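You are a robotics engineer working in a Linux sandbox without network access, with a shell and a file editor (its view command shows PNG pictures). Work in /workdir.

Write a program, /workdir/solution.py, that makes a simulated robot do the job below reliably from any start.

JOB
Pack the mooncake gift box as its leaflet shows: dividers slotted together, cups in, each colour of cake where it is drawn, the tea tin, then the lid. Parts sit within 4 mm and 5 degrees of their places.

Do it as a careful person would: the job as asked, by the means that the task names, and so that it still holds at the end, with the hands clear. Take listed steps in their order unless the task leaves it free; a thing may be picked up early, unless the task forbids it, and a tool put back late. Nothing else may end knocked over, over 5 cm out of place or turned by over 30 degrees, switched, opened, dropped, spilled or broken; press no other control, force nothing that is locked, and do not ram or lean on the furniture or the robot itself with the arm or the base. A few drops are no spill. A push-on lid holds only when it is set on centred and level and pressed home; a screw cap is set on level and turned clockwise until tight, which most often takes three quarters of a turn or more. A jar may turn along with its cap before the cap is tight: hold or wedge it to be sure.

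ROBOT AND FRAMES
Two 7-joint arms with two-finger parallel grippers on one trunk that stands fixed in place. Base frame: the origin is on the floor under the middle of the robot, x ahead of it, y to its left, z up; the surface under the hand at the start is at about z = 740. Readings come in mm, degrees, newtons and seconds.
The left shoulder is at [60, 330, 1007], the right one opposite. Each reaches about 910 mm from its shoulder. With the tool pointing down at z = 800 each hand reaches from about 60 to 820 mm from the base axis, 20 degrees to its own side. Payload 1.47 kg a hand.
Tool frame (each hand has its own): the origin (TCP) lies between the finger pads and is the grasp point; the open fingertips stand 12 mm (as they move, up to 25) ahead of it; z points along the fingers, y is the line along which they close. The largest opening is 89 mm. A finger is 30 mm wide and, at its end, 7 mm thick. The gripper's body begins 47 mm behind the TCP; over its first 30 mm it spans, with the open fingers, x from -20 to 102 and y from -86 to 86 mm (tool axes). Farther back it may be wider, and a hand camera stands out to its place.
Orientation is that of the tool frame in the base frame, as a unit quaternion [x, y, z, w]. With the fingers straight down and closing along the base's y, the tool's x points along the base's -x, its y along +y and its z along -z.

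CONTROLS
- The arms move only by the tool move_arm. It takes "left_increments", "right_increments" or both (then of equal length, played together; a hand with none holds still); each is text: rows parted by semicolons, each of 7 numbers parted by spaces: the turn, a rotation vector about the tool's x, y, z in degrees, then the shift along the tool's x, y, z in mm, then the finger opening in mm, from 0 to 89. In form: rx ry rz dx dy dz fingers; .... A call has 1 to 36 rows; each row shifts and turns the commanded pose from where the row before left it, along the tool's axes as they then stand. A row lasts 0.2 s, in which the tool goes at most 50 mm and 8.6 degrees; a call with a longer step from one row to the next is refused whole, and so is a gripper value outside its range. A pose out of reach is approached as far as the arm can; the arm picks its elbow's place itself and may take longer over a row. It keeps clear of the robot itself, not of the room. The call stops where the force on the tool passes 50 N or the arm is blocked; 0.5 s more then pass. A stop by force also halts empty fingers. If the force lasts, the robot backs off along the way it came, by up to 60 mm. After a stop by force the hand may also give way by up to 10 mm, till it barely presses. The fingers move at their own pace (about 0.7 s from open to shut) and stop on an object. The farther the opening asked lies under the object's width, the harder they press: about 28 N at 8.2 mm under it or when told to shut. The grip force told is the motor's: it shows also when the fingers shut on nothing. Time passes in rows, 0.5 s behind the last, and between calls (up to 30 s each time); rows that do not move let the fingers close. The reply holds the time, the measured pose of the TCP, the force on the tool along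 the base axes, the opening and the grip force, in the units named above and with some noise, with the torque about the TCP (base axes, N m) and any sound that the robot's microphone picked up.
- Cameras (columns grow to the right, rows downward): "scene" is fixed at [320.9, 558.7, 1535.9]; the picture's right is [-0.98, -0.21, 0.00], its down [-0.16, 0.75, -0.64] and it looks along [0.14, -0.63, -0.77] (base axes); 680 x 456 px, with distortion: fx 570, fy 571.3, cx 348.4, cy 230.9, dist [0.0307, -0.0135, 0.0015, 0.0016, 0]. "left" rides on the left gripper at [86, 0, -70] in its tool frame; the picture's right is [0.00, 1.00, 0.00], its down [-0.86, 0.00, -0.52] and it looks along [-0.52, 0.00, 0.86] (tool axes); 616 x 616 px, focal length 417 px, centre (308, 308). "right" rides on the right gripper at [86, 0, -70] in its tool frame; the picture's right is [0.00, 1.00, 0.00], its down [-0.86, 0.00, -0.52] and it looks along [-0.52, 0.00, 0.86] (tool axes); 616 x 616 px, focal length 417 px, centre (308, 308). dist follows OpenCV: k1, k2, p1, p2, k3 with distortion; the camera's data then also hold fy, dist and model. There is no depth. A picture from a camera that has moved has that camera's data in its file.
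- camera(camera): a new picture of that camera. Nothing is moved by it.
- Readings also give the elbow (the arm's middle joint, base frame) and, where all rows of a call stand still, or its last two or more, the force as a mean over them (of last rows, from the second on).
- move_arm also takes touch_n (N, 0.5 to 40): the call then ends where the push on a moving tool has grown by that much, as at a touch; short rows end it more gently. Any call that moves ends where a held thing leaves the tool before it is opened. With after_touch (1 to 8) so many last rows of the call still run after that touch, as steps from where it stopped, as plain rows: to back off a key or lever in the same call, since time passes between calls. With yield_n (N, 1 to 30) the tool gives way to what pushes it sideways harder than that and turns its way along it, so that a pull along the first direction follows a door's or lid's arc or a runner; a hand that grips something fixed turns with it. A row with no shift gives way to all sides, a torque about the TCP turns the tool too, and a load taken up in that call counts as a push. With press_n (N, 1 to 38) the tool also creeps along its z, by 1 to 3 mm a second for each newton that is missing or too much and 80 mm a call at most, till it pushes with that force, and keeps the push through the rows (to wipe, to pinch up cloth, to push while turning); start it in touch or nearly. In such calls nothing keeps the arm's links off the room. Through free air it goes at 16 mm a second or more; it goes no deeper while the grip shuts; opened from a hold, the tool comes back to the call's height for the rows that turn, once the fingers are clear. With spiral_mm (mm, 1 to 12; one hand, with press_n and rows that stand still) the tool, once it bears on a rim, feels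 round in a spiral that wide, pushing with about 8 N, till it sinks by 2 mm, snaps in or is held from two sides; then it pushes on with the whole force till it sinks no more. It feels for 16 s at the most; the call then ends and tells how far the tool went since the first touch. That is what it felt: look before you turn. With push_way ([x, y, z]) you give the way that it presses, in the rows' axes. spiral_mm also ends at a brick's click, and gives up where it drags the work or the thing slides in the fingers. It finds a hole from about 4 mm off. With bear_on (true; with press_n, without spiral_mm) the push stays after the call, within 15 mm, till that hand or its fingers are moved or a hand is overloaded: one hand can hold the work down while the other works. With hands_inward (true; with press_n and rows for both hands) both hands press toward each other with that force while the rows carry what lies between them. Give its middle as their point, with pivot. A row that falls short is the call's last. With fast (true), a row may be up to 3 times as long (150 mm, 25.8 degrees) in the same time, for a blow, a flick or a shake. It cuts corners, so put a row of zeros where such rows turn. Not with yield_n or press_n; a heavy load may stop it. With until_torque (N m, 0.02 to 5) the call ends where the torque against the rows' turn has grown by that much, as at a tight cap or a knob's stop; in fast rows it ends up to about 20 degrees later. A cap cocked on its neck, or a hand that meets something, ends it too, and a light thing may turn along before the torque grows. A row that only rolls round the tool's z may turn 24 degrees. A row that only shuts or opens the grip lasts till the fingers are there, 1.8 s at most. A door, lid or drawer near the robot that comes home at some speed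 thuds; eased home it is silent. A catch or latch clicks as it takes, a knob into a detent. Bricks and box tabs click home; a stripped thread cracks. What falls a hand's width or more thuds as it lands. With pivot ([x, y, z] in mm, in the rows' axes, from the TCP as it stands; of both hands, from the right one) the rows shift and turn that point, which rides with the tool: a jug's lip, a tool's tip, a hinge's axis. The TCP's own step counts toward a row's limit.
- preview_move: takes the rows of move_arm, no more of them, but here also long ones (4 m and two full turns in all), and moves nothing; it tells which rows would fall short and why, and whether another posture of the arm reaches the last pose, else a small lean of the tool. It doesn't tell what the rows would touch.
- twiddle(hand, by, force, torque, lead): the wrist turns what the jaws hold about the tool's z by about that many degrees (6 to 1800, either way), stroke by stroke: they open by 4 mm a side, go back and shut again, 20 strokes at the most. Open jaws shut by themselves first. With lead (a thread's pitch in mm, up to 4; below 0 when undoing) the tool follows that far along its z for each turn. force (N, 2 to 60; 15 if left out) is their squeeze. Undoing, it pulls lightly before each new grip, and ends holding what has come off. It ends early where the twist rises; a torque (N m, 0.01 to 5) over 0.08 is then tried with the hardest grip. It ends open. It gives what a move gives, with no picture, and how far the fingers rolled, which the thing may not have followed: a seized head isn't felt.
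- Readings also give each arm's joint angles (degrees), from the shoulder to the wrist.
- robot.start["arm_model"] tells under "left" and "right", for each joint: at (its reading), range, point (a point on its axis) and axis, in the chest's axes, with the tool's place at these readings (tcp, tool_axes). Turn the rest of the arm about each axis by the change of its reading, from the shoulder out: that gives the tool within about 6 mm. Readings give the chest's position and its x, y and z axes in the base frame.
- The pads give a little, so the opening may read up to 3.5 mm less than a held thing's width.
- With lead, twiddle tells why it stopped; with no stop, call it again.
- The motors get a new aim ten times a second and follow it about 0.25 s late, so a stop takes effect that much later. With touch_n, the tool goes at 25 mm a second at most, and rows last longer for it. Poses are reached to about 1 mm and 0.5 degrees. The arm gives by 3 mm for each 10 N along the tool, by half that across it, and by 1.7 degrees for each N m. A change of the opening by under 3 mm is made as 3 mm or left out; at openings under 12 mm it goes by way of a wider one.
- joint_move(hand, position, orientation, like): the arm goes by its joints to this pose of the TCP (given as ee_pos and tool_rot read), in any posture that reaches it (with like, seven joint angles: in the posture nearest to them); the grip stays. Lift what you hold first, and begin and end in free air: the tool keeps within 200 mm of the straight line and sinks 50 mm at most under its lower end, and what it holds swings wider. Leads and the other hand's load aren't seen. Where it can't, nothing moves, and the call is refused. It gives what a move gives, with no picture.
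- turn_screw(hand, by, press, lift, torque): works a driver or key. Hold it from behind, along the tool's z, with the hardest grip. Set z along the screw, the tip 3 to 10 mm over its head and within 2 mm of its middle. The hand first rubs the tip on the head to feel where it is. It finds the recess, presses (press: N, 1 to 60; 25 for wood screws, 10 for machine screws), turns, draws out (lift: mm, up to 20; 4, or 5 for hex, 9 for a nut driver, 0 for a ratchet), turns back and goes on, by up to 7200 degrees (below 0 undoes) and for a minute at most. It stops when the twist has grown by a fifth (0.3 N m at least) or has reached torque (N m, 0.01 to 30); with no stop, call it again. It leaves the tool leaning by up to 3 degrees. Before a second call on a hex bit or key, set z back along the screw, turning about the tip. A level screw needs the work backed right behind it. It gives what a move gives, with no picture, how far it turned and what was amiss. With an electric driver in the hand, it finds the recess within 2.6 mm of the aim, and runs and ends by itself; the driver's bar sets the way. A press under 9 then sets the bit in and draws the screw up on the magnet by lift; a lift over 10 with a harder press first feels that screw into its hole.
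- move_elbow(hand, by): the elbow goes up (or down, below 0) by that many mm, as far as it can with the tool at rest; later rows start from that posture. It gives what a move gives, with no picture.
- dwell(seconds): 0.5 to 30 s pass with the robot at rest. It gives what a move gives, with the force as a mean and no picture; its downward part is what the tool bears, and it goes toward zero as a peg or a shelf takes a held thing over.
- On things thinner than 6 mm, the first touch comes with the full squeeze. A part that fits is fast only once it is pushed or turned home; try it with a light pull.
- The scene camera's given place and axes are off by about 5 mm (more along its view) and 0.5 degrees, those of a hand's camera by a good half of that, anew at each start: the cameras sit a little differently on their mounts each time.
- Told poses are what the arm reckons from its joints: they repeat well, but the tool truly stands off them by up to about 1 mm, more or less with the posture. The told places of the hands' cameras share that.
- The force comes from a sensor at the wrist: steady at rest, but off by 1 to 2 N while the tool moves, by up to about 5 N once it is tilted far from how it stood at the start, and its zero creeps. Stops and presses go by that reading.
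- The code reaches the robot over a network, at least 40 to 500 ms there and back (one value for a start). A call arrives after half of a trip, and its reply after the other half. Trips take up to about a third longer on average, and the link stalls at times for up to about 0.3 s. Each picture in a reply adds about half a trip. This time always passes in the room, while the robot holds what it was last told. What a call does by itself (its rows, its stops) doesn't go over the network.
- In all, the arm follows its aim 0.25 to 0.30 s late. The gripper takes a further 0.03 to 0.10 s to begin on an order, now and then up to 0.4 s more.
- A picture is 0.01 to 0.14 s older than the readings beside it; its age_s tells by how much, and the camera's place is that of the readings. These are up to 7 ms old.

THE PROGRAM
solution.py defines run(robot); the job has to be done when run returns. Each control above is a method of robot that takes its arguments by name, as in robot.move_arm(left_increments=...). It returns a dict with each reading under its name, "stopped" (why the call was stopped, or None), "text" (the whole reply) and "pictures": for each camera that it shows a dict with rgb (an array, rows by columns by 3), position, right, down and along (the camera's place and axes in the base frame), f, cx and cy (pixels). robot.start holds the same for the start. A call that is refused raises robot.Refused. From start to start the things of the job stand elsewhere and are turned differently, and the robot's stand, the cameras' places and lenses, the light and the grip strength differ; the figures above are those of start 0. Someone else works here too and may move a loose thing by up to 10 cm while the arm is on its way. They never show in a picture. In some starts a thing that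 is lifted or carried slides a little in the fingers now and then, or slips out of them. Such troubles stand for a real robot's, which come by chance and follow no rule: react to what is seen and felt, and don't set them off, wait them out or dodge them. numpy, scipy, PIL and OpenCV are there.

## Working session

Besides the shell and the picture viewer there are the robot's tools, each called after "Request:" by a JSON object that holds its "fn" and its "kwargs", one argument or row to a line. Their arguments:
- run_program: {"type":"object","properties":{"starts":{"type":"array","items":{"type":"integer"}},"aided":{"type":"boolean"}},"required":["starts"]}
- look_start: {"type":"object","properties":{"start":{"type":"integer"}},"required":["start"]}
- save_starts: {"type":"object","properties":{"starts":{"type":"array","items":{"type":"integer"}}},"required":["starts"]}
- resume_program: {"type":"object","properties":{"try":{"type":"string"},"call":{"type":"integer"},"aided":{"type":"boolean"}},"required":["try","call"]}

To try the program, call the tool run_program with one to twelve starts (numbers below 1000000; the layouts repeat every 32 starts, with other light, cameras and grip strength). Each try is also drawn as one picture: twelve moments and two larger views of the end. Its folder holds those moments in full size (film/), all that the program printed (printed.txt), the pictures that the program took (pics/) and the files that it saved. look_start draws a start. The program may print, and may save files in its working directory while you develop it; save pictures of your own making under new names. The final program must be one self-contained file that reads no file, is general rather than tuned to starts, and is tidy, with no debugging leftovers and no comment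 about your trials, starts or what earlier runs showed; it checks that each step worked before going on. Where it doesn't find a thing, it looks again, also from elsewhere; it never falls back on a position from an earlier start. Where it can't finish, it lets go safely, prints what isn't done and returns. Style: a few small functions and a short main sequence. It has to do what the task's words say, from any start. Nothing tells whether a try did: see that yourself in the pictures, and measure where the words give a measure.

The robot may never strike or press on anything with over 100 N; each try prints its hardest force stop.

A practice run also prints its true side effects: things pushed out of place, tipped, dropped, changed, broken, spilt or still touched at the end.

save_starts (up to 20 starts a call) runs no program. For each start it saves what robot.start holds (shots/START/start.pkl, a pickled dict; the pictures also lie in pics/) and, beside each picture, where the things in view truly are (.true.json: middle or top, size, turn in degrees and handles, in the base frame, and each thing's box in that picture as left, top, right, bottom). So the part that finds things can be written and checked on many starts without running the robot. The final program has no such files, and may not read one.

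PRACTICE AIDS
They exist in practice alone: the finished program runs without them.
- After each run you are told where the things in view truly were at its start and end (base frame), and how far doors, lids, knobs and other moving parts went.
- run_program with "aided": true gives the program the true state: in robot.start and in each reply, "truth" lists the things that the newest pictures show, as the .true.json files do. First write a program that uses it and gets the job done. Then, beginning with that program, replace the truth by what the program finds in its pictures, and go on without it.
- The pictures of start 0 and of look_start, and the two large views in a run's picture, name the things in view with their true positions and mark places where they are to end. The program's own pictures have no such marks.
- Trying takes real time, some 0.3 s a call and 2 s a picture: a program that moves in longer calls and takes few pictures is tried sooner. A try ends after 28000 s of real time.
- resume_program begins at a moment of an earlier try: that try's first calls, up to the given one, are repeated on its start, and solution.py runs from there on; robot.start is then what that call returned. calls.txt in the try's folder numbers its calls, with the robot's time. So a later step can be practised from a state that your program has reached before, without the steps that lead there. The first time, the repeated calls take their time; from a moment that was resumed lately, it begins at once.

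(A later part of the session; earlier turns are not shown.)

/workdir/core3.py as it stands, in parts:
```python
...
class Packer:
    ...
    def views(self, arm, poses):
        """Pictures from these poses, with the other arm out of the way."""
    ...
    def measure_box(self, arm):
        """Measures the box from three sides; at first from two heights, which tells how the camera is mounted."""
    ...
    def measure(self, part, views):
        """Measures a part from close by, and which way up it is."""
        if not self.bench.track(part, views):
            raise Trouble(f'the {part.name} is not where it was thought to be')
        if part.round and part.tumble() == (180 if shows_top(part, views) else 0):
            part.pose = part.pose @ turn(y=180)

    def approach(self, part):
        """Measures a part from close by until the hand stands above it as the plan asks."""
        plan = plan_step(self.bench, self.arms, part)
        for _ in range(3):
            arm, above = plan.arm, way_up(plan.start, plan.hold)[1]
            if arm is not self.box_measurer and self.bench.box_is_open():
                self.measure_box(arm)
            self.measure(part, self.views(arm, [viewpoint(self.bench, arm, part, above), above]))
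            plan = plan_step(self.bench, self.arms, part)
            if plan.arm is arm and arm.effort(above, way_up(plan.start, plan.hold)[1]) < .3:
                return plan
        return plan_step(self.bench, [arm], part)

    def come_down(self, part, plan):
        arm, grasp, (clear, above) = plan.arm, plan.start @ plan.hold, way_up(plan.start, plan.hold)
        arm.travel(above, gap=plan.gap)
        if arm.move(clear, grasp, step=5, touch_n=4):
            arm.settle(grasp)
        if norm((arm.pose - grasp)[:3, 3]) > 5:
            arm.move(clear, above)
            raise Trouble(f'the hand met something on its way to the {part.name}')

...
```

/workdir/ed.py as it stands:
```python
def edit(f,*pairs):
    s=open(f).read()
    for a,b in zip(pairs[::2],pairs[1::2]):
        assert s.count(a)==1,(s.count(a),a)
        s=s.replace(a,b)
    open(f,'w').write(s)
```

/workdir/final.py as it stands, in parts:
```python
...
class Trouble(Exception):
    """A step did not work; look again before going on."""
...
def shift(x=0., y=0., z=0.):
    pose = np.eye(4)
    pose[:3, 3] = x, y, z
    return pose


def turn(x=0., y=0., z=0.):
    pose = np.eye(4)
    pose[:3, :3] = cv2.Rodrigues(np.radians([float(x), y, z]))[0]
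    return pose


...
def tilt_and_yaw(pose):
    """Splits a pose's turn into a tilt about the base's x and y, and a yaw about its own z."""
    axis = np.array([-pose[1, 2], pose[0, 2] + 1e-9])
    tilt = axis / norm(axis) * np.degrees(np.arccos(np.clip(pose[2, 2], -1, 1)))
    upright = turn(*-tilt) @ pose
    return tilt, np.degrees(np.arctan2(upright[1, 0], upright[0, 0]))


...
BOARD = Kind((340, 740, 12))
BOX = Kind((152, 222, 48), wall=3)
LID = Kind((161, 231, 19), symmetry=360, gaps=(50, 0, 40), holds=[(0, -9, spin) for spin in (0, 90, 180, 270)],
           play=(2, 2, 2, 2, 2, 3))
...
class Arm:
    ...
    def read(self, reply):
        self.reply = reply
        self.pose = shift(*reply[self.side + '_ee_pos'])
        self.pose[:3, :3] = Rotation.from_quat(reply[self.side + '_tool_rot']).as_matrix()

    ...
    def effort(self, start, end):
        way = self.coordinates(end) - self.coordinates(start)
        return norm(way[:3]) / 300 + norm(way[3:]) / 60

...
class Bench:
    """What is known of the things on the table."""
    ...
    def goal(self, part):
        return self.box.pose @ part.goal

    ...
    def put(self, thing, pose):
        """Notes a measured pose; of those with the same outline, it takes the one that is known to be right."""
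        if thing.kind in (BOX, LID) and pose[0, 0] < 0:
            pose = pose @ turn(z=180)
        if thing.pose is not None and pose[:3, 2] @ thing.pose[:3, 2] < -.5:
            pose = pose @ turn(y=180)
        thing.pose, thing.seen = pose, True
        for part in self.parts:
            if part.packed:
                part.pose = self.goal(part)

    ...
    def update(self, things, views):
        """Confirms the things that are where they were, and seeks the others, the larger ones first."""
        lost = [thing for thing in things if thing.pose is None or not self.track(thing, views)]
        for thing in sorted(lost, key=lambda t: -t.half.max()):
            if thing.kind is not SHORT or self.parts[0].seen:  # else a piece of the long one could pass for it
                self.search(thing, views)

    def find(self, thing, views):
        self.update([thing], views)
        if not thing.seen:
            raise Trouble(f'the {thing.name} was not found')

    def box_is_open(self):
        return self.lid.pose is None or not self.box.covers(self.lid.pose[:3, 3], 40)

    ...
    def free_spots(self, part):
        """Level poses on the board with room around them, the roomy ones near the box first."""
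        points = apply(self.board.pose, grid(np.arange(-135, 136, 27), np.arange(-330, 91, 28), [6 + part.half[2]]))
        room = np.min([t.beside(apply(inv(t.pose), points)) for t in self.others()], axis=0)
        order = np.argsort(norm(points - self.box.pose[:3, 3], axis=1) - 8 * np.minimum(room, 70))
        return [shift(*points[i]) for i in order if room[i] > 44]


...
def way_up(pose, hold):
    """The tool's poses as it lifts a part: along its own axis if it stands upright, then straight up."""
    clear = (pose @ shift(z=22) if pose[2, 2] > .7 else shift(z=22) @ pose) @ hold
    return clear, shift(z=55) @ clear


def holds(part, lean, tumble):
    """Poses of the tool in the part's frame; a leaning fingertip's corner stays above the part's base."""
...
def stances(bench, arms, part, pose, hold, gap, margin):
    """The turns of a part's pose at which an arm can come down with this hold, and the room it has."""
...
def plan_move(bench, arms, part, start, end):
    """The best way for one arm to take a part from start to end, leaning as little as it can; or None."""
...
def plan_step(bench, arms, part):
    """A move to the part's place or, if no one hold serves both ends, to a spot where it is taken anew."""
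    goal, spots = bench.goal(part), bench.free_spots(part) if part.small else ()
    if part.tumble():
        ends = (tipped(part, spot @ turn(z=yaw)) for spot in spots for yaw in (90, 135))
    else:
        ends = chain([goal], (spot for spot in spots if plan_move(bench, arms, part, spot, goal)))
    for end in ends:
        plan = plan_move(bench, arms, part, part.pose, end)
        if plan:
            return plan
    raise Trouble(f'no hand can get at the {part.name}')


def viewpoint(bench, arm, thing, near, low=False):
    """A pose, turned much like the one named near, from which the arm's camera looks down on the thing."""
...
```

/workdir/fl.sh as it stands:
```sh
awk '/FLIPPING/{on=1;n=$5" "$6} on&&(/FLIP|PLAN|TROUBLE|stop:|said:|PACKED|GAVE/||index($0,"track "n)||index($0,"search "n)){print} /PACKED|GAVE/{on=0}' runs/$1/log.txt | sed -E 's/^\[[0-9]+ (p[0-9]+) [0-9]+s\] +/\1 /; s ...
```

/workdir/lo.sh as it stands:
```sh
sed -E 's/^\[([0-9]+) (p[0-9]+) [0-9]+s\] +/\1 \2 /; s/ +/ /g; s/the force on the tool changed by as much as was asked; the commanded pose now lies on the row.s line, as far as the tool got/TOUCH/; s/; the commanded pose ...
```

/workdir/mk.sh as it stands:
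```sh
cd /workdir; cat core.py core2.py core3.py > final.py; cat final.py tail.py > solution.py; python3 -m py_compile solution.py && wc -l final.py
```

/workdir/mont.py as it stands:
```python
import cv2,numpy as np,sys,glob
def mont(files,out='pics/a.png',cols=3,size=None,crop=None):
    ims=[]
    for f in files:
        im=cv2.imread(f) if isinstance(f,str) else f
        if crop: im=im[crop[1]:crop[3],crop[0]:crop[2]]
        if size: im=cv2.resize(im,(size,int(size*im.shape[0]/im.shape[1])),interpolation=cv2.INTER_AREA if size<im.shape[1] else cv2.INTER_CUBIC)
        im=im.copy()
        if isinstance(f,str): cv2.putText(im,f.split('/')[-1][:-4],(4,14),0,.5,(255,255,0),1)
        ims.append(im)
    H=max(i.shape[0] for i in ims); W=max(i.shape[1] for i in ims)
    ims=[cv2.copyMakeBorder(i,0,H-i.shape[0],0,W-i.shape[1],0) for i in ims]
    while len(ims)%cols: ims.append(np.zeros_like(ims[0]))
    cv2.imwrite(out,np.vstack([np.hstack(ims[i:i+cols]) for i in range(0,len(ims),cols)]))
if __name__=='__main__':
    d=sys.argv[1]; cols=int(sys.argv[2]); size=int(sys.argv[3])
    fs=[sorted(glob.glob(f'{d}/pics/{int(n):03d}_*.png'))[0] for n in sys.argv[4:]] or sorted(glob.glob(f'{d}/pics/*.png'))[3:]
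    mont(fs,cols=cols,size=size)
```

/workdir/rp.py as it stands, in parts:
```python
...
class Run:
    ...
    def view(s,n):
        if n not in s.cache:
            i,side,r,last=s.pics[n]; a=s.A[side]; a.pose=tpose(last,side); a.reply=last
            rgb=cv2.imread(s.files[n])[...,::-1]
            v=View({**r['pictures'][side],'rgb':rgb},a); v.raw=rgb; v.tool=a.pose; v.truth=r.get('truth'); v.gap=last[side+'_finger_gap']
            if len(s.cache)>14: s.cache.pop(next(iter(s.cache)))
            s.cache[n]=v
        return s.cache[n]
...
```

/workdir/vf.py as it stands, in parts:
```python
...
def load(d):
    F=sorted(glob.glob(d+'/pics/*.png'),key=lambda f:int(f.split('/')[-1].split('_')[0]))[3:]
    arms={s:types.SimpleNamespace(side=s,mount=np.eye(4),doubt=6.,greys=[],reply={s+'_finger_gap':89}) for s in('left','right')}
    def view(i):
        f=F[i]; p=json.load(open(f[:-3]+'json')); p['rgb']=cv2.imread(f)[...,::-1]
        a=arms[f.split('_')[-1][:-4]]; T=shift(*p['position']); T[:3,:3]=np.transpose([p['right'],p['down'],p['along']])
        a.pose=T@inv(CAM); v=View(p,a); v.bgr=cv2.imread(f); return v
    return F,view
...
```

```bash
cd /workdir && python3 ev.py '038*'; sh fl.sh 038_start21 34; echo; sh lo.sh 038_start26 | awk '/PLAN lid/{on=1} on' | cut -c1-150 | head -20
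```

```text
runs/038_start21 15 worst ('cake cup', 2) 1.2 dz 0.0 tilt 0 yaw 1.0 all [1.2 1.1 1.  0.9 0.8 0.8]
runs/038_start26 15 worst ('mooncake', 4) 2.5 dz 0.0 tilt 0 yaw 1.0 all [2.5 1.5 1.4 1.1 1.1 0.9]
runs/038_start7 15 worst ('cake cup', 0) 1.8 dz 0.0 tilt 0 yaw 1.0 all [1.8 1.4 1.4 1.2 1.2 1.2]
p97 FLIPPING yellow cake
p99 True 0.81/0.84/0.79 [ 341.9 -413.8 767.5] tilt 0 ERR [0.9 0.2 0.5] truetilt 0
p101 True 0.74/0.81/0.67 [ 340.9 -413.6 767.5] tilt 0 ERR [-0.1 0.4 0.5] truetilt 0
p101 PLAN yellow cake right lean 150 [-25.5 160.5 351.4] [ 34.9 55.1 597.8] to [ 609.1 -104. 777.1]
p107 True 0.89/0.90/0.81 [606.8 -90.4 776. ] tilt 91 ERR [0.8 0.6 1. ] truetilt 91
p112 True 0.87/0.87/0.81 [606.4 -90.8 775.1] tilt 91 ERR [0.4 0.2 0.1] truetilt 91
p112 PLAN yellow cake left lean 90 [-37.4 129.9 612.7] [ 2.4 87.6 317.7] to [434.5 105.2 775.8]
p113 stop: stopped in row 21 (left hand): the force on the tool changed by as much as was asked; the commanded pose now lies on the row's line, as far
p118 True 0.82/0.81/0.79 [436.4 95.6 775.8] tilt 25 ERR [ 0.4 -0.4 1.8] truetilt 157
p118 FLIPPED yellow cake
p120 True 0.86/0.87/0.82 [436.5 94.9 775.3] tilt 25 ERR [ 0.5 -1.1 1.3] truetilt 157
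p120 PLAN yellow cake left lean 173 [-33.2 307.4 463.6] [-20.2 131.1 534.2] to [ 609.1 -104. 777.1]
p126 True 0.76/0.64/0.74 [608.7 -92.7 775.6] tilt 89 ERR [0.7 0.3 0.6] truetilt 91
p128 True 0.85/0.91/0.84 [608.5 -93. 775.6] tilt 92 ERR [ 0.5 -0. 0.6] truetilt 91
p133 True 0.84/0.84/0.79 [608.8 -92.8 776.3] tilt 90 ERR [0.8 0.2 1.3] truetilt 91
p138 True 0.85/0.90/0.84 [608.4 -93.3 775.4] tilt 92 ERR [ 0.4 -0.3 0.4] truetilt 91
p138 TROUBLE no hand can get at the yellow cake
p148 True 0.90/0.91/0.85 [609.3 -92.3 775.8] tilt 92 ERR [1.3 0.7 0.8] truetilt 91
p150 True 0.88/0.90/0.86 [608.6 -93.3 776.2] tilt 93 ERR [ 0.6 -0.3 1.2] truetilt 91
p155 True 0.87/0.86/0.82 [608.8 -92.7 776.2] tilt 90 ERR [0.8 0.3 1.2] truetilt 91
p160 True 0.87/0.91/0.85 [608.4 -93.1 775.7] tilt 92 ERR [ 0.4 -0.1 0.7] truetilt 91
p160 TROUBLE no hand can get at the yellow cake
p170 True 0.93/0.91/0.89 [609.3 -92. 776. ] tilt 91 ERR [1.3 1. 1. ] truetilt 91
p172 True 0.86/0.90/0.83 [608.4 -93.1 775.6] tilt 92 ERR [ 0.4 -0.1 0.6] truetilt 91
p177 True 0.86/0.85/0.79 [608.7 -92.5 775.9] tilt 90 ERR [0.7 0.5 0.9] truetilt 91
p182 True 0.85/0.90/0.84 [608.5 -93.3 775.8] tilt 93 ERR [ 0.5 -0.3 0.8] truetilt 91
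p182 TROUBLE no hand can get at the yellow cake
p192 True 0.95/0.94/0.91 [608.9 -92.1 776.8] tilt 92 ERR [0.9 0.9 1.8] truetilt 91
p194 True 0.88/0.91/0.86 [608.5 -93.2 776.2] tilt 93 ERR [ 0.5 -0.2 1.2] truetilt 91
p199 True 0.85/0.84/0.80 [608.9 -92.9 776.4] tilt 90 ERR [0.9 0.1 1.4] truetilt 91
p204 True 0.84/0.89/0.80 [608.4 -93.2 775.4] tilt 92 ERR [ 0.4 -0.2 0.4] truetilt 91
p204 TROUBLE no hand can get at the yellow cake
p214 True 0.93/0.93/0.90 [609.3 -92.2 775.9] tilt 92 ERR [1.3 0.8 0.9] truetilt 91
p219 True 0.84/0.83/0.78 [608.9 -92.8 776.3] tilt 90 ERR [0.9 0.2 1.3] truetilt 91

1206 p381 PLAN lid left lean 0 [-19.8 285.6 538. ] [-45.1 311.3 536. ] to [487.9 -99.7 793.5]
1209 p381 grip 0 (1.5s): 24.1 28.3 [635.9 123. 804.1] [-0.1, -0.4, 0.2]
1210 p381 stop: stopped in row 4 (left hand): the held thing left the tool [636.3, 122.6, 834.0] [-0.2, -0.2, 0.0]
1210 p381 TROUBLE stopped in row 4 (left hand): the held thing left the tool 
1211 p381 grip 40 (1.6s): 40.0 0.0 [636.1 122.6 833.6] [0.1, -0.4, -0.2]
1223 p385 track lid True 0.87/0.58/0.81 [636. 123.7 761.5] tilt 0 ERR [0. 0.7 0. ] truetilt 0 dyaw 0.7
1223 p385 track box True 0.82/0.82/0.78 [488.5 -99.8 776. ] tilt 0 ERR [0.5 0.2 0. ] truetilt 0 dyaw 0.1
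1229 p388 rebox 0.95/0.94 [-0.3 -0.4] [ 488.2 -100.1 776. ] tilt 0 ERR [ 0.2 -0.1 0. ] truetilt 0 dyaw -0.0
1236 p391 rebox 0.96/0.91 [-0.2 0.4] [488.1 -99.8 776. ] tilt 0 ERR [0.1 0.2 0. ] truetilt 0 dyaw 0.2
1236 p391 track lid True 0.87/0.58/0.81 [636. 123.7 761.5] tilt 0 ERR [0. 0.7 0. ] truetilt 0 dyaw 0.7
1240 p393 track lid True 0.91/0.95/0.64 [635.6 124. 761.5] tilt 0 ERR [-0.4 1. 0. ] truetilt 0 dyaw 0.7
1240 p393 PLAN lid left lean 0 [-19.7 105.4 537.3] [-45.1 131.3 536.1] to [488.1 -99.8 793.5]
1244 p393 grip 0 (1.8s): 24.1 27.4 [635.5 124.1 803.8] [-0.6, -0.2, -0.1]
1247 p394 held lid 0.99 moved [-0.6 0.1 1.5] [-0.2 -0.1 -0.4] [487.7 -99.6 871.9] tilt 0 ERR [-0.3 1.4 1.4] truetilt 0 dyaw 0.7 | guess [488.3 -99.8 8
1252 p394 stop: stopped in row 12 (left hand): TOUCH [488.4, -100.0, 836.0] [-0.2, -0.5, -1.1]
1253 p394 grip 40 (1.4s): 40.0 0.2 [488.7 -99.9 835.9] [-0.2, -0.1, -0.3]
1258 p396 track lid True 0.89/0.83/0.64 [ 488.3 -100.1 793.5] tilt 0 ERR [-0.7 0.9 0. ] truetilt 0 dyaw 0.1 togoal [ 0.3 -0.3 0. ]
1258 p396 PACKED lid
1259 p396 END cpu 77.32137249899999
```

```bash
cd /workdir && cat > k15.py <<'E'
from rp import *
for r in '038_start21','038_start7','038_start26','037_start51','037_start1004':
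    R=Run(r); b=Bench(); V=[R.view(n) for n in (3,4,5,6)]; b.find(b.board,V); b.update([b.lid],V); b.find(b.box,V); b.update(b.parts[:3],V)
    print(r,*[(inv(b.board.pose)@t.pose)[:2,3] for t in [b.box,b.lid]+b.parts[:3]],tilt_and_yaw(b.board.pose)[1].round())
E
python3 k15.py
```

```text
038_start21 [55.7 -1.6] [ -74.5 -234.2] [  50.7 -249.2] [  95.8 -249.4] [ 140.5 -249.2] 176.0
038_start7 [-54.8   0.9] [ 75.1 234.3] [-50.1 249.8] [-140.4  249.6] [-95.3 249.7] 5.0
038_start26 [55.5  0.2] [ -75.3 -234.8] [  49.8 -249.3] [ 140.1 -249.2] [  95.2 -249.4] 176.0
037_start51 [-54.5  -0.2] [ 76.7 235. ] [-49.3 248.9] [-139.8  248.7] [-94.7 248.9] 5.0
037_start1004 [-54.8  -0.3] [ 75.4 234.8] [-49.7 249.6] [-94.9 249.6] [-139.9  249.5] 3.0
```

```bash
cd /workdir && cat > k16.py <<'E'
from ed import edit
edit('core2.py',"if thing.kind in (BOX, LID) and pose[0, 0] < 0:","if thing.kind in (BOARD, BOX, LID) and pose[0, 0] < 0:",
'"""Level poses on the board with room around them, the roomy ones near the box first."""','"""Level poses on the board, clear of the things and the racks; the roomy ones near the box first."""',
"""    for end in ends:
        plan = plan_move(bench, arms, part, part.pose, end)
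        if plan:
            return plan
    raise Trouble(f'no hand can get at the {part.name}')
""","""    return next(filter(None, (plan_move(bench, arms, part, part.pose, end) for end in ends)), None)
""",
'"""A move to the part\'s place or, if no one hold serves both ends, to a spot where it is taken anew."""','"""A move to the part\'s place or, if no one hold serves both ends, to a spot where it is taken anew; or None."""')
s=open('core3.py').read()
a=s.index('    def approach('); b=s.index('    def come_down(')
s=s[:a]+'''    def approach(self, part):
        """Measures a part from close by until the hand stands above it as the plan asks."""
        arm = above = None
        for looks in range(5):
            plan = looks > 1 and plan_step(self.bench, [arm], part) or plan_step(self.bench, self.arms, part)
            if not plan:
                break
            wanted = way_up(plan.start, plan.hold)[1]
            if plan.arm is arm and (looks > 2 or arm.effort(above, wanted) < .3):
                return plan
            arm, above = plan.arm, wanted
            if arm is not self.box_measurer and self.bench.box_is_open():
                self.measure_box(arm)
            self.measure(part, self.views(arm, [viewpoint(self.bench, arm, part, above), above]))
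        raise Trouble(f'no hand can get at the {part.name}')

'''+s[b:]
open('core3.py','w').write(s)
E
python3 k16.py; sh mk.sh; awk 'length>120' final.py | wc -l; cp final.py final_v2.py; cp final.py solution.py
```

```text
871 final.py
0
```

Request:
{"fn": "run_program", "kwargs": {
  "starts": [1012,1013,1014,1015,1016,1017,1018,1019,1020,1021,1022,1023]
}}

```text
start 1012: the program ran to its end; ended at 903 s after 487 calls; force stops 0; side effects: none; picture: runs/039_start1012/film.png
truly, at the start (base frame, mm): long divider middle [474.0, 268.0, 770.0], turned -86.0 degrees; short divider middle [384.0, 261.0, 770.0], turned -86.0 degrees; short divider middle [429.0, 264.0, 770.0], turned -86.0 degrees; cake cup middle [643.0, 38.0, 761.0], turned -163.0 degrees; mooncake middle [416.0, -357.0, 767.0], turned 150.0 degrees; cake cup middle [356.0, 132.0, 759.0], turned 92.0 degrees; mooncake middle [363.0, -53.0, 762.0], turned 87.0 degrees; cake cup middle [630.0, -104.0, 761.0], turned 30.0 degrees; mooncake middle [441.0, -155.0, 767.0], turned -49.0 degrees; cake cup middle [655.0, -195.0, 761.0], turned -86.0 degrees; mooncake middle [603.0, -321.0, 767.0], turned 0.0 degrees; cake cup middle [704.0, -277.0, 761.0], turned 13.0 degrees; mooncake middle [527.0, -242.0, 767.0], turned -163.0 degrees; tea tin middle [447.0, -231.0, 772.0], turned -86.0 degrees; mooncake box lid middle [600.0, 262.0, 774.0], turned -86.0 degrees; mooncake box middle [488.0, 18.0, 776.0], turned -86.0 degrees
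truly, at the end (base frame, mm): mooncake box lid middle [489.0, 18.0, 806.0], turned -86.0 degrees; staff t-shirt middle [669.0, 566.0, 784.0], its own corners (two of the hem, then the upper outer ends) [[575.0, 550.0, 744.0], [678.0, 586.0, 742.0], [598.0, 431.0, 752.0], [595.0, 620.0, 741.0]], the middle of its top edge [782.0, 542.0, 745.0], 12% lying open

start 1013: the program ran to its end; ended at 1078 s after 496 calls; force stops 0; side effects: none; picture: runs/039_start1013/film.png
truly, at the start (base frame, mm): long divider middle [471.0, 165.0, 770.0], turned -94.0 degrees; short divider middle [381.0, 172.0, 770.0], turned -94.0 degrees; short divider middle [426.0, 169.0, 770.0], turned -94.0 degrees; cake cup middle [625.0, -47.0, 761.0], turned 152.0 degrees; mooncake middle [469.0, -418.0, 767.0], turned 33.0 degrees; cake cup middle [614.0, -139.0, 761.0], turned 141.0 degrees; mooncake middle [332.0, -236.0, 767.0], turned 175.0 degrees; cake cup middle [624.0, -228.0, 761.0], turned 177.0 degrees; mooncake middle [341.0, -414.0, 767.0], turned 65.0 degrees; cake cup middle [563.0, -381.0, 761.0], turned 161.0 degrees; mooncake middle [471.0, -241.0, 767.0], turned 104.0 degrees; cake cup middle [647.0, -435.0, 761.0], turned 55.0 degrees; mooncake middle [316.0, -142.0, 763.0], turned -165.0 degrees; tea tin middle [407.0, -332.0, 772.0], turned -122.0 degrees; mooncake box lid middle [595.0, 141.0, 774.0], turned -94.0 degrees; mooncake box middle [448.0, -84.0, 776.0], turned -94.0 degrees
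truly, at the end (base frame, mm): mooncake box lid middle [447.0, -84.0, 806.0], turned -94.0 degrees; staff t-shirt middle [708.0, 431.0, 784.0], its own corners (two of the hem, then the upper outer ends) [[613.0, 429.0, 744.0], [720.0, 449.0, 742.0], [618.0, 308.0, 752.0], [643.0, 496.0, 741.0]], the middle of its top edge [816.0, 391.0, 745.0], 12% lying open; mooncake box middle [448.0, -85.0, 776.0], turned -94.0 degrees

start 1014: the program ran to its end; ended at 1277 s after 603 calls; force stops 0; side effects: none; picture: runs/039_start1014/film.png
truly, at the start (base frame, mm): long divider middle [464.0, 313.0, 770.0], turned -91.0 degrees; short divider middle [374.0, 314.0, 770.0], turned -91.0 degrees; short divider middle [419.0, 313.0, 770.0], turned -91.0 degrees; cake cup middle [621.0, 115.0, 761.0], turned 30.0 degrees; mooncake middle [510.0, -266.0, 767.0], turned -2.0 degrees; cake cup middle [622.0, 27.0, 761.0], turned -179.0 degrees; mooncake middle [414.0, -278.0, 767.0], turned 79.0 degrees; cake cup middle [633.0, -101.0, 761.0], turned 7.0 degrees; mooncake middle [473.0, -183.0, 767.0], turned -51.0 degrees; cake cup middle [681.0, -303.0, 758.0], turned -164.0 degrees; mooncake middle [601.0, -272.0, 767.0], turned -77.0 degrees; cake cup middle [595.0, -187.0, 761.0], turned 164.0 degrees; mooncake middle [475.0, -103.0, 767.0], turned -11.0 degrees; tea tin middle [388.0, -181.0, 772.0], turned -91.0 degrees; mooncake box lid middle [588.0, 295.0, 774.0], turned -91.0 degrees; mooncake box middle [453.0, 63.0, 776.0], turned -91.0 degrees
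truly, at the end (base frame, mm): mooncake box lid middle [453.0, 67.0, 806.0], turned -91.0 degrees
cup for the purple cake: the cup for the purple cake does not go down

start 1015: the program ran to its end; ended at 1489 s after 601 calls; force stops 0; side effects: none; picture: runs/039_start1015/film.png
truly, at the start (base frame, mm): long divider middle [590.0, 157.0, 770.0], turned -93.0 degrees; short divider middle [500.0, 162.0, 770.0], turned -93.0 degrees; short divider middle [545.0, 160.0, 770.0], turned -93.0 degrees; cake cup middle [730.0, -31.0, 761.0], turned 88.0 degrees; mooncake middle [619.0, -476.0, 764.0], turned -44.0 degrees; cake cup middle [728.0, -157.0, 761.0], turned -89.0 degrees; mooncake middle [441.0, -166.0, 764.0], turned 73.0 degrees; cake cup middle [713.0, -236.0, 761.0], turned -93.0 degrees; mooncake middle [550.0, -343.0, 767.0], turned -6.0 degrees; cake cup middle [711.0, -363.0, 761.0], turned 10.0 degrees; mooncake middle [484.0, -434.0, 767.0], turned 164.0 degrees; cake cup middle [737.0, -482.0, 759.0], turned 11.0 degrees; mooncake middle [434.0, -263.0, 764.0], turned 3.0 degrees; tea tin middle [477.0, -340.0, 772.0], turned -22.0 degrees; mooncake box lid middle [714.0, 135.0, 774.0], turned -93.0 degrees; mooncake box middle [570.0, -92.0, 776.0], turned -93.0 degrees
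truly, at the end (base frame, mm): long divider middle [571.0, -91.0, 774.0], turned -93.0 degrees; short divider middle [572.0, -55.0, 774.0], turned 177.0 degrees; short divider middle [570.0, -128.0, 774.0], turned 177.0 degrees; cake cup middle [607.0, -93.0, 765.0], turned 87.0 degrees; mooncake middle [725.0, -95.0, 775.0], turned -143.0 degrees; cake cup middle [613.0, -20.0, 765.0], turned -93.0 degrees; mooncake middle [607.0, -93.0, 775.0], turned 48.0 degrees; cake cup middle [537.0, -16.0, 765.0], turned -3.0 degrees; mooncake middle [605.0, -165.0, 775.0], turned -5.0 degrees; cake cup middle [605.0, -165.0, 765.0], turned 87.0 degrees; mooncake middle [484.0, -434.0, 767.0], turned 164.0 degrees; cake cup middle [529.0, -162.0, 765.0], turned -3.0 degrees; mooncake middle [434.0, -263.0, 763.0], turned 3.0 degrees; tea tin middle [477.0, -340.0, 772.0], turned -22.0 degrees; mooncake box lid middle [714.0, 135.0, 774.0], turned -93.0 degrees
green cake: stopped in row 9 (right hand): the held thing left the tool; the commanded pose is now the measured one
green cake: no hand can get at the green cake
green cake: no hand can get at the green cake
green cake: no hand can get at the green cake
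green cake: no hand can get at the green cake
green cake: no hand can get at the green cake
green cake: no hand can get at the green cake
green cake: no hand can get at the green cake
green cake: no hand can get at the green cake
Not done: green cake, white cake, purple cake, tea tin, lid

start 1016: the program ran to its end; ended at 989 s after 483 calls; force stops 0; side effects: none; picture: runs/039_start1016/film.png
truly, at the start (base frame, mm): long divider middle [592.0, 211.0, 770.0], turned -91.0 degrees; short divider middle [502.0, 213.0, 770.0], turned -91.0 degrees; short divider middle [547.0, 212.0, 770.0], turned -91.0 degrees; cake cup middle [461.0, 75.0, 759.0], turned -11.0 degrees; mooncake middle [695.0, -382.0, 767.0], turned 87.0 degrees; cake cup middle [768.0, -95.0, 761.0], turned -48.0 degrees; mooncake middle [481.0, -199.0, 767.0], turned -71.0 degrees; cake cup middle [732.0, -175.0, 761.0], turned -91.0 degrees; mooncake middle [605.0, -284.0, 767.0], turned -51.0 degrees; cake cup middle [700.0, -270.0, 761.0], turned -112.0 degrees; mooncake middle [530.0, -396.0, 767.0], turned -90.0 degrees; cake cup middle [769.0, -392.0, 761.0], turned -160.0 degrees; mooncake middle [606.0, -204.0, 767.0], turned -11.0 degrees; tea tin middle [520.0, -283.0, 772.0], turned -91.0 degrees; mooncake box lid middle [716.0, 195.0, 774.0], turned -91.0 degrees; mooncake box middle [583.0, -38.0, 776.0], turned -91.0 degrees
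truly, at the end (base frame, mm): mooncake box lid middle [582.0, -38.0, 806.0], turned -91.0 degrees

start 1017: the program ran to its end; ended at 963 s after 505 calls; force stops 0; side effects: none; picture: runs/039_start1017/film.png
truly, at the start (base frame, mm): long divider middle [457.0, 214.0, 770.0], turned -90.0 degrees; short divider middle [367.0, 213.0, 770.0], turned -90.0 degrees; short divider middle [412.0, 214.0, 770.0], turned -90.0 degrees; cake cup middle [644.0, 2.0, 761.0], turned -11.0 degrees; mooncake middle [468.0, -369.0, 767.0], turned -179.0 degrees; cake cup middle [604.0, -80.0, 761.0], turned -90.0 degrees; mooncake middle [395.0, -202.0, 767.0], turned -70.0 degrees; cake cup middle [605.0, -170.0, 761.0], turned -90.0 degrees; mooncake middle [537.0, -383.0, 767.0], turned 1.0 degrees; cake cup middle [628.0, -254.0, 761.0], turned 111.0 degrees; mooncake middle [389.0, -400.0, 767.0], turned -102.0 degrees; cake cup middle [606.0, -383.0, 761.0], turned 99.0 degrees; mooncake middle [324.0, -100.0, 763.0], turned -113.0 degrees; tea tin middle [396.0, -282.0, 772.0], turned -90.0 degrees; mooncake box lid middle [582.0, 200.0, 774.0], turned -90.0 degrees; mooncake box middle [454.0, -36.0, 776.0], turned -90.0 degrees
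truly, at the end (base frame, mm): mooncake box lid middle [454.0, -36.0, 806.0], turned -90.0 degrees; staff t-shirt middle [672.0, 498.0, 784.0], its own corners (two of the hem, then the upper outer ends) [[577.0, 488.0, 744.0], [682.0, 517.0, 742.0], [592.0, 368.0, 752.0], [602.0, 557.0, 741.0]], the middle of its top edge [783.0, 466.0, 745.0], 12% lying open

start 1018: the program ran to its end; ended at 956 s after 463 calls; force stops 0; side effects: none; picture: runs/039_start1018/film.png
truly, at the start (base frame, mm): long divider middle [513.0, 148.0, 770.0], turned -95.0 degrees; short divider middle [423.0, 155.0, 770.0], turned -95.0 degrees; short divider middle [468.0, 152.0, 770.0], turned -95.0 degrees; cake cup middle [644.0, -42.0, 761.0], turned -173.0 degrees; mooncake middle [449.0, -450.0, 767.0], turned 124.0 degrees; cake cup middle [634.0, -157.0, 761.0], turned -95.0 degrees; mooncake middle [406.0, -258.0, 767.0], turned 140.0 degrees; cake cup middle [625.0, -338.0, 761.0], turned 127.0 degrees; mooncake middle [493.0, -347.0, 767.0], turned -55.0 degrees; cake cup middle [670.0, -479.0, 761.0], turned -62.0 degrees; mooncake middle [358.0, -477.0, 762.0], turned 11.0 degrees; cake cup middle [566.0, -456.0, 761.0], turned -128.0 degrees; mooncake middle [540.0, -271.0, 767.0], turned -103.0 degrees; tea tin middle [409.0, -340.0, 772.0], turned -95.0 degrees; mooncake box lid middle [636.0, 124.0, 774.0], turned -95.0 degrees; mooncake box middle [488.0, -100.0, 776.0], turned -95.0 degrees
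truly, at the end (base frame, mm): mooncake box lid middle [488.0, -100.0, 806.0], turned -94.0 degrees; mooncake box middle [488.0, -100.0, 776.0], turned -94.0 degrees

start 1019: the program ran to its end; ended at 914 s after 470 calls; force stops 0; side effects: none; picture: runs/039_start1019/film.png
truly, at the start (base frame, mm): long divider middle [598.0, 235.0, 770.0], turned -95.0 degrees; short divider middle [508.0, 243.0, 770.0], turned -95.0 degrees; short divider middle [553.0, 239.0, 770.0], turned -95.0 degrees; cake cup middle [757.0, 33.0, 761.0], turned -177.0 degrees; mooncake middle [523.0, -189.0, 767.0], turned 86.0 degrees; cake cup middle [717.0, -71.0, 761.0], turned -95.0 degrees; mooncake middle [429.0, -142.0, 762.0], turned 145.0 degrees; cake cup middle [709.0, -161.0, 761.0], turned -95.0 degrees; mooncake middle [664.0, -356.0, 767.0], turned 7.0 degrees; cake cup middle [719.0, -276.0, 761.0], turned -109.0 degrees; mooncake middle [634.0, -264.0, 767.0], turned 127.0 degrees; cake cup middle [759.0, -369.0, 761.0], turned -160.0 degrees; mooncake middle [613.0, -178.0, 767.0], turned 63.0 degrees; tea tin middle [490.0, -252.0, 772.0], turned -95.0 degrees; mooncake box lid middle [721.0, 209.0, 774.0], turned -95.0 degrees; mooncake box middle [571.0, -13.0, 776.0], turned -95.0 degrees
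truly, at the end (base frame, mm): mooncake box lid middle [571.0, -13.0, 806.0], turned -94.0 degrees

start 1020: the program ran to its end; ended at 1005 s after 503 calls; force stops 0; side effects: none; picture: runs/039_start1020/film.png
truly, at the start (base frame, mm): long divider middle [608.0, 157.0, 770.0], turned -96.0 degrees; short divider middle [519.0, 167.0, 770.0], turned -96.0 degrees; short divider middle [564.0, 162.0, 770.0], turned -96.0 degrees; cake cup middle [731.0, -62.0, 761.0], turned -96.0 degrees; mooncake middle [551.0, -443.0, 767.0], turned -108.0 degrees; cake cup middle [753.0, -156.0, 761.0], turned -66.0 degrees; mooncake middle [620.0, -348.0, 767.0], turned -5.0 degrees; cake cup middle [712.0, -241.0, 761.0], turned -96.0 degrees; mooncake middle [623.0, -417.0, 767.0], turned 165.0 degrees; cake cup middle [726.0, -358.0, 761.0], turned -8.0 degrees; mooncake middle [511.0, -241.0, 767.0], turned 138.0 degrees; cake cup middle [714.0, -465.0, 761.0], turned -142.0 degrees; mooncake middle [625.0, -261.0, 767.0], turned -139.0 degrees; tea tin middle [428.0, -316.0, 770.0], turned 60.0 degrees; mooncake box lid middle [731.0, 129.0, 774.0], turned -96.0 degrees; mooncake box middle [577.0, -91.0, 776.0], turned -96.0 degrees
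truly, at the end (base frame, mm): mooncake box lid middle [577.0, -90.0, 806.0], turned -96.0 degrees
long divider: stopped in row 6 (left hand): the held thing left the tool; the commanded pose is now the measured one

start 1021: the program ran to its end; ended at 1074 s after 487 calls; force stops 0; side effects: none; picture: runs/039_start1021/film.png
truly, at the start (base frame, mm): long divider middle [517.0, 313.0, 770.0], turned -92.0 degrees; short divider middle [427.0, 316.0, 770.0], turned -92.0 degrees; short divider middle [472.0, 314.0, 770.0], turned -92.0 degrees; cake cup middle [654.0, 102.0, 761.0], turned -92.0 degrees; mooncake middle [527.0, -266.0, 767.0], turned -26.0 degrees; cake cup middle [650.0, 12.0, 761.0], turned -92.0 degrees; mooncake middle [410.0, -97.0, 767.0], turned 47.0 degrees; cake cup middle [568.0, -104.0, 761.0], turned -98.0 degrees; mooncake middle [632.0, -194.0, 767.0], turned -178.0 degrees; cake cup middle [722.0, -209.0, 760.0], turned 48.0 degrees; mooncake middle [431.0, -292.0, 767.0], turned 59.0 degrees; cake cup middle [655.0, -308.0, 761.0], turned 163.0 degrees; mooncake middle [483.0, -111.0, 767.0], turned 175.0 degrees; tea tin middle [436.0, -206.0, 772.0], turned 93.0 degrees; mooncake box lid middle [641.0, 293.0, 774.0], turned -92.0 degrees; mooncake box middle [502.0, 63.0, 776.0], turned -92.0 degrees
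truly, at the end (base frame, mm): mooncake box lid middle [502.0, 64.0, 806.0], turned -92.0 degrees

start 1022: the program ran to its end; ended at 933 s after 472 calls; force stops 0; side effects: none; picture: runs/039_start1022/film.png
truly, at the start (base frame, mm): long divider middle [576.0, 151.0, 770.0], turned -91.0 degrees; short divider middle [486.0, 152.0, 770.0], turned -91.0 degrees; short divider middle [531.0, 151.0, 770.0], turned -91.0 degrees; cake cup middle [752.0, -52.0, 761.0], turned -169.0 degrees; mooncake middle [611.0, -437.0, 767.0], turned 169.0 degrees; cake cup middle [725.0, -137.0, 761.0], turned 75.0 degrees; mooncake middle [477.0, -249.0, 767.0], turned -3.0 degrees; cake cup middle [714.0, -237.0, 761.0], turned -91.0 degrees; mooncake middle [622.0, -365.0, 767.0], turned -92.0 degrees; cake cup middle [713.0, -327.0, 761.0], turned -91.0 degrees; mooncake middle [473.0, -463.0, 767.0], turned 132.0 degrees; cake cup middle [760.0, -411.0, 761.0], turned -14.0 degrees; mooncake middle [616.0, -267.0, 767.0], turned 62.0 degrees; tea tin middle [503.0, -343.0, 772.0], turned -91.0 degrees; mooncake box lid middle [700.0, 134.0, 774.0], turned -91.0 degrees; mooncake box middle [567.0, -99.0, 776.0], turned -91.0 degrees
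truly, at the end (base frame, mm): mooncake box lid middle [567.0, -99.0, 806.0], turned -91.0 degrees

start 1023: the program ran to its end; ended at 1143 s after 533 calls; force stops 0; side effects: none; picture: runs/039_start1023/film.png
truly, at the start (base frame, mm): long divider middle [465.0, 312.0, 770.0], turned -84.0 degrees; short divider middle [376.0, 303.0, 770.0], turned -84.0 degrees; short divider middle [420.0, 307.0, 770.0], turned -84.0 degrees; cake cup middle [630.0, 122.0, 761.0], turned -84.0 degrees; mooncake middle [754.0, -260.0, 764.0], turned 23.0 degrees; cake cup middle [618.0, 36.0, 761.0], turned -90.0 degrees; mooncake middle [530.0, -285.0, 767.0], turned -92.0 degrees; cake cup middle [648.0, -57.0, 761.0], turned -84.0 degrees; mooncake middle [637.0, -266.0, 767.0], turned -98.0 degrees; cake cup middle [713.0, -179.0, 761.0], turned 148.0 degrees; mooncake middle [438.0, -296.0, 767.0], turned 30.0 degrees; cake cup middle [413.0, -111.0, 761.0], turned 110.0 degrees; mooncake middle [570.0, -93.0, 767.0], turned -49.0 degrees; tea tin middle [451.0, -187.0, 772.0], turned -84.0 degrees; mooncake box lid middle [591.0, 309.0, 774.0], turned -84.0 degrees; mooncake box middle [486.0, 62.0, 776.0], turned -84.0 degrees
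truly, at the end (base frame, mm): mooncake box lid middle [485.0, 63.0, 806.0], turned -84.0 degrees; staff t-shirt middle [652.0, 615.0, 784.0], its own corners (two of the hem, then the upper outer ends) [[559.0, 596.0, 744.0], [661.0, 635.0, 742.0], [585.0, 478.0, 752.0], [577.0, 667.0, 741.0]], the middle of its top edge [766.0, 594.0, 745.0], 12% lying open
```

```bash
cd /workdir && cat > k17.py <<'E'
from rp import *
import types
S=pickle.load(open('shots/23/start.pkl','rb')); arms=[Arm(types.SimpleNamespace(start=S),s) for s in('left','right')]
b=Bench(); b.box.pose=shift(571,-91,776)@turn(z=-3); b.board.pose=b.box.pose@shift(55,0,-30); b.lid.pose=shift(714,135,761.5)@turn(z=-3)
for p in b.parts[:10]: p.pose=b.goal(p)
g=b.parts[10]; b.parts[11].pose=shift(484,-434,767.5); b.parts[12].pose=shift(434,-263,764); b.parts[13].pose=shift(477,-340,772.5)
for yaw in 90,135,270,315:
    g.pose=shift(725,-95,775)@turn(z=yaw)@turn(y=-90); t=time.time(); p=plan_step(b,arms,g); print(yaw,p and (p.arm.side,p.end[:3,3]),round(time.time()-t,1))
    for lean in (0,7,15,22,30):
        for d,h in list(holds(g,lean,90))[:2 if lean else 1]: print('  ',lean,[(a.side,round(r,1)) for a,_,r in stances(b,arms,g,g.pose,h,62,2)],end='')
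    print()
E
python3 k17.py; python3 vf.py '039_start101[2346789],039_start102*'
```

```text
90 ('right', array([ 562.1, -281. ,  775.8])) 0.1
   0 []   7 []   7 [('right', 4)]   15 []   15 [('right', 4)]   22 []   22 [('right', np.float64(2.9))]   30 []   30 []
135 ('right', array([ 562.1, -281. ,  775.8])) 0.1
   0 []   7 [('right', 4)]   7 []   15 [('right', 4)]   15 []   22 [('left', np.float64(2.9)), ('right', np.float64(2.9))]   22 [('right', 4)]   30 [('left', 4)]   30 []
270 None 12.9
   0 []   7 [('right', 4)]   7 []   15 [('right', 4)]   15 []   22 [('right', np.float64(2.9))]   22 []   30 []   30 []
315 ('right', array([ 698.5, -260. ,  775.8])) 2.3
   0 []   7 []   7 [('right', 4)]   15 []   15 [('right', np.float64(1.2))]   22 [('right', 4)]   22 []   30 [('right', 4)]   30 []
039_start1012 6 box [489.9  18.3] div 0.6 cups 2.1 cakes 1.4 tin 0.6 lid 0.6 tilt 0.0 yaw 0.3 minscore 0.5 0.43 0.75
039_start1013 6 box [447.6 -84.7] div 0.5 cups 0.9 cakes 1.2 tin 0.9 lid 0.5 tilt 0.0 yaw 0.8 minscore 0.54 0.45 0.74
039_start1014 6 box [452.4  66.1] div 0.3 cups 2.1 cakes 1.2 tin 1.1 lid 0.6 tilt 0.0 yaw 0.7 minscore 0.51 0.46 0.82
039_start1016 6 box [582.  -38.7] div 0.5 cups 1.7 cakes 1.3 tin 0.5 lid 0.9 tilt 0.0 yaw 0.8 minscore 0.55 0.4 0.76
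039_start1017 6 box [454.3 -36.9] div 0.6 cups 1.4 cakes 1.0 tin 0.7 lid 0.4 tilt 0.0 yaw 0.6 minscore 0.5 0.45 0.73
039_start1018 6 box [487.5 -99.7] div 0.3 cups 0.9 cakes 1.2 tin 0.4 lid 1.0 tilt 0.0 yaw 0.8 minscore 0.49 0.39 0.63
039_start1019 6 box [571.3 -13.3] div 0.6 cups 1.3 cakes 1.3 tin 1.5 lid 0.7 tilt 0.0 yaw 0.7 minscore 0.58 0.45 0.73
039_start1020 6 box [576.2 -88.9] div 0.7 cups 1.2 cakes 1.5 tin 1.4 lid 0.3 tilt 0.0 yaw 0.8 minscore 0.71 0.48 0.44
039_start1021 6 box [501.1  62.5] div 0.4 cups 1.3 cakes 0.4 tin 0.6 lid 1.0 tilt 0.0 yaw 1.2 minscore 0.48 0.43 0.71
039_start1022 6 box [566.6 -99.5] div 0.6 cups 1.5 cakes 1.2 tin 0.8 lid 1.1 tilt 0.0 yaw 1.4 minscore 0.51 0.42 0.76
039_start1023 6 box [485.4  62.5] div 0.4 cups 1.2 cakes 1.9 tin 0.6 lid 0.5 tilt 0.0 yaw 0.6 minscore 0.52 0.45 0.79
```

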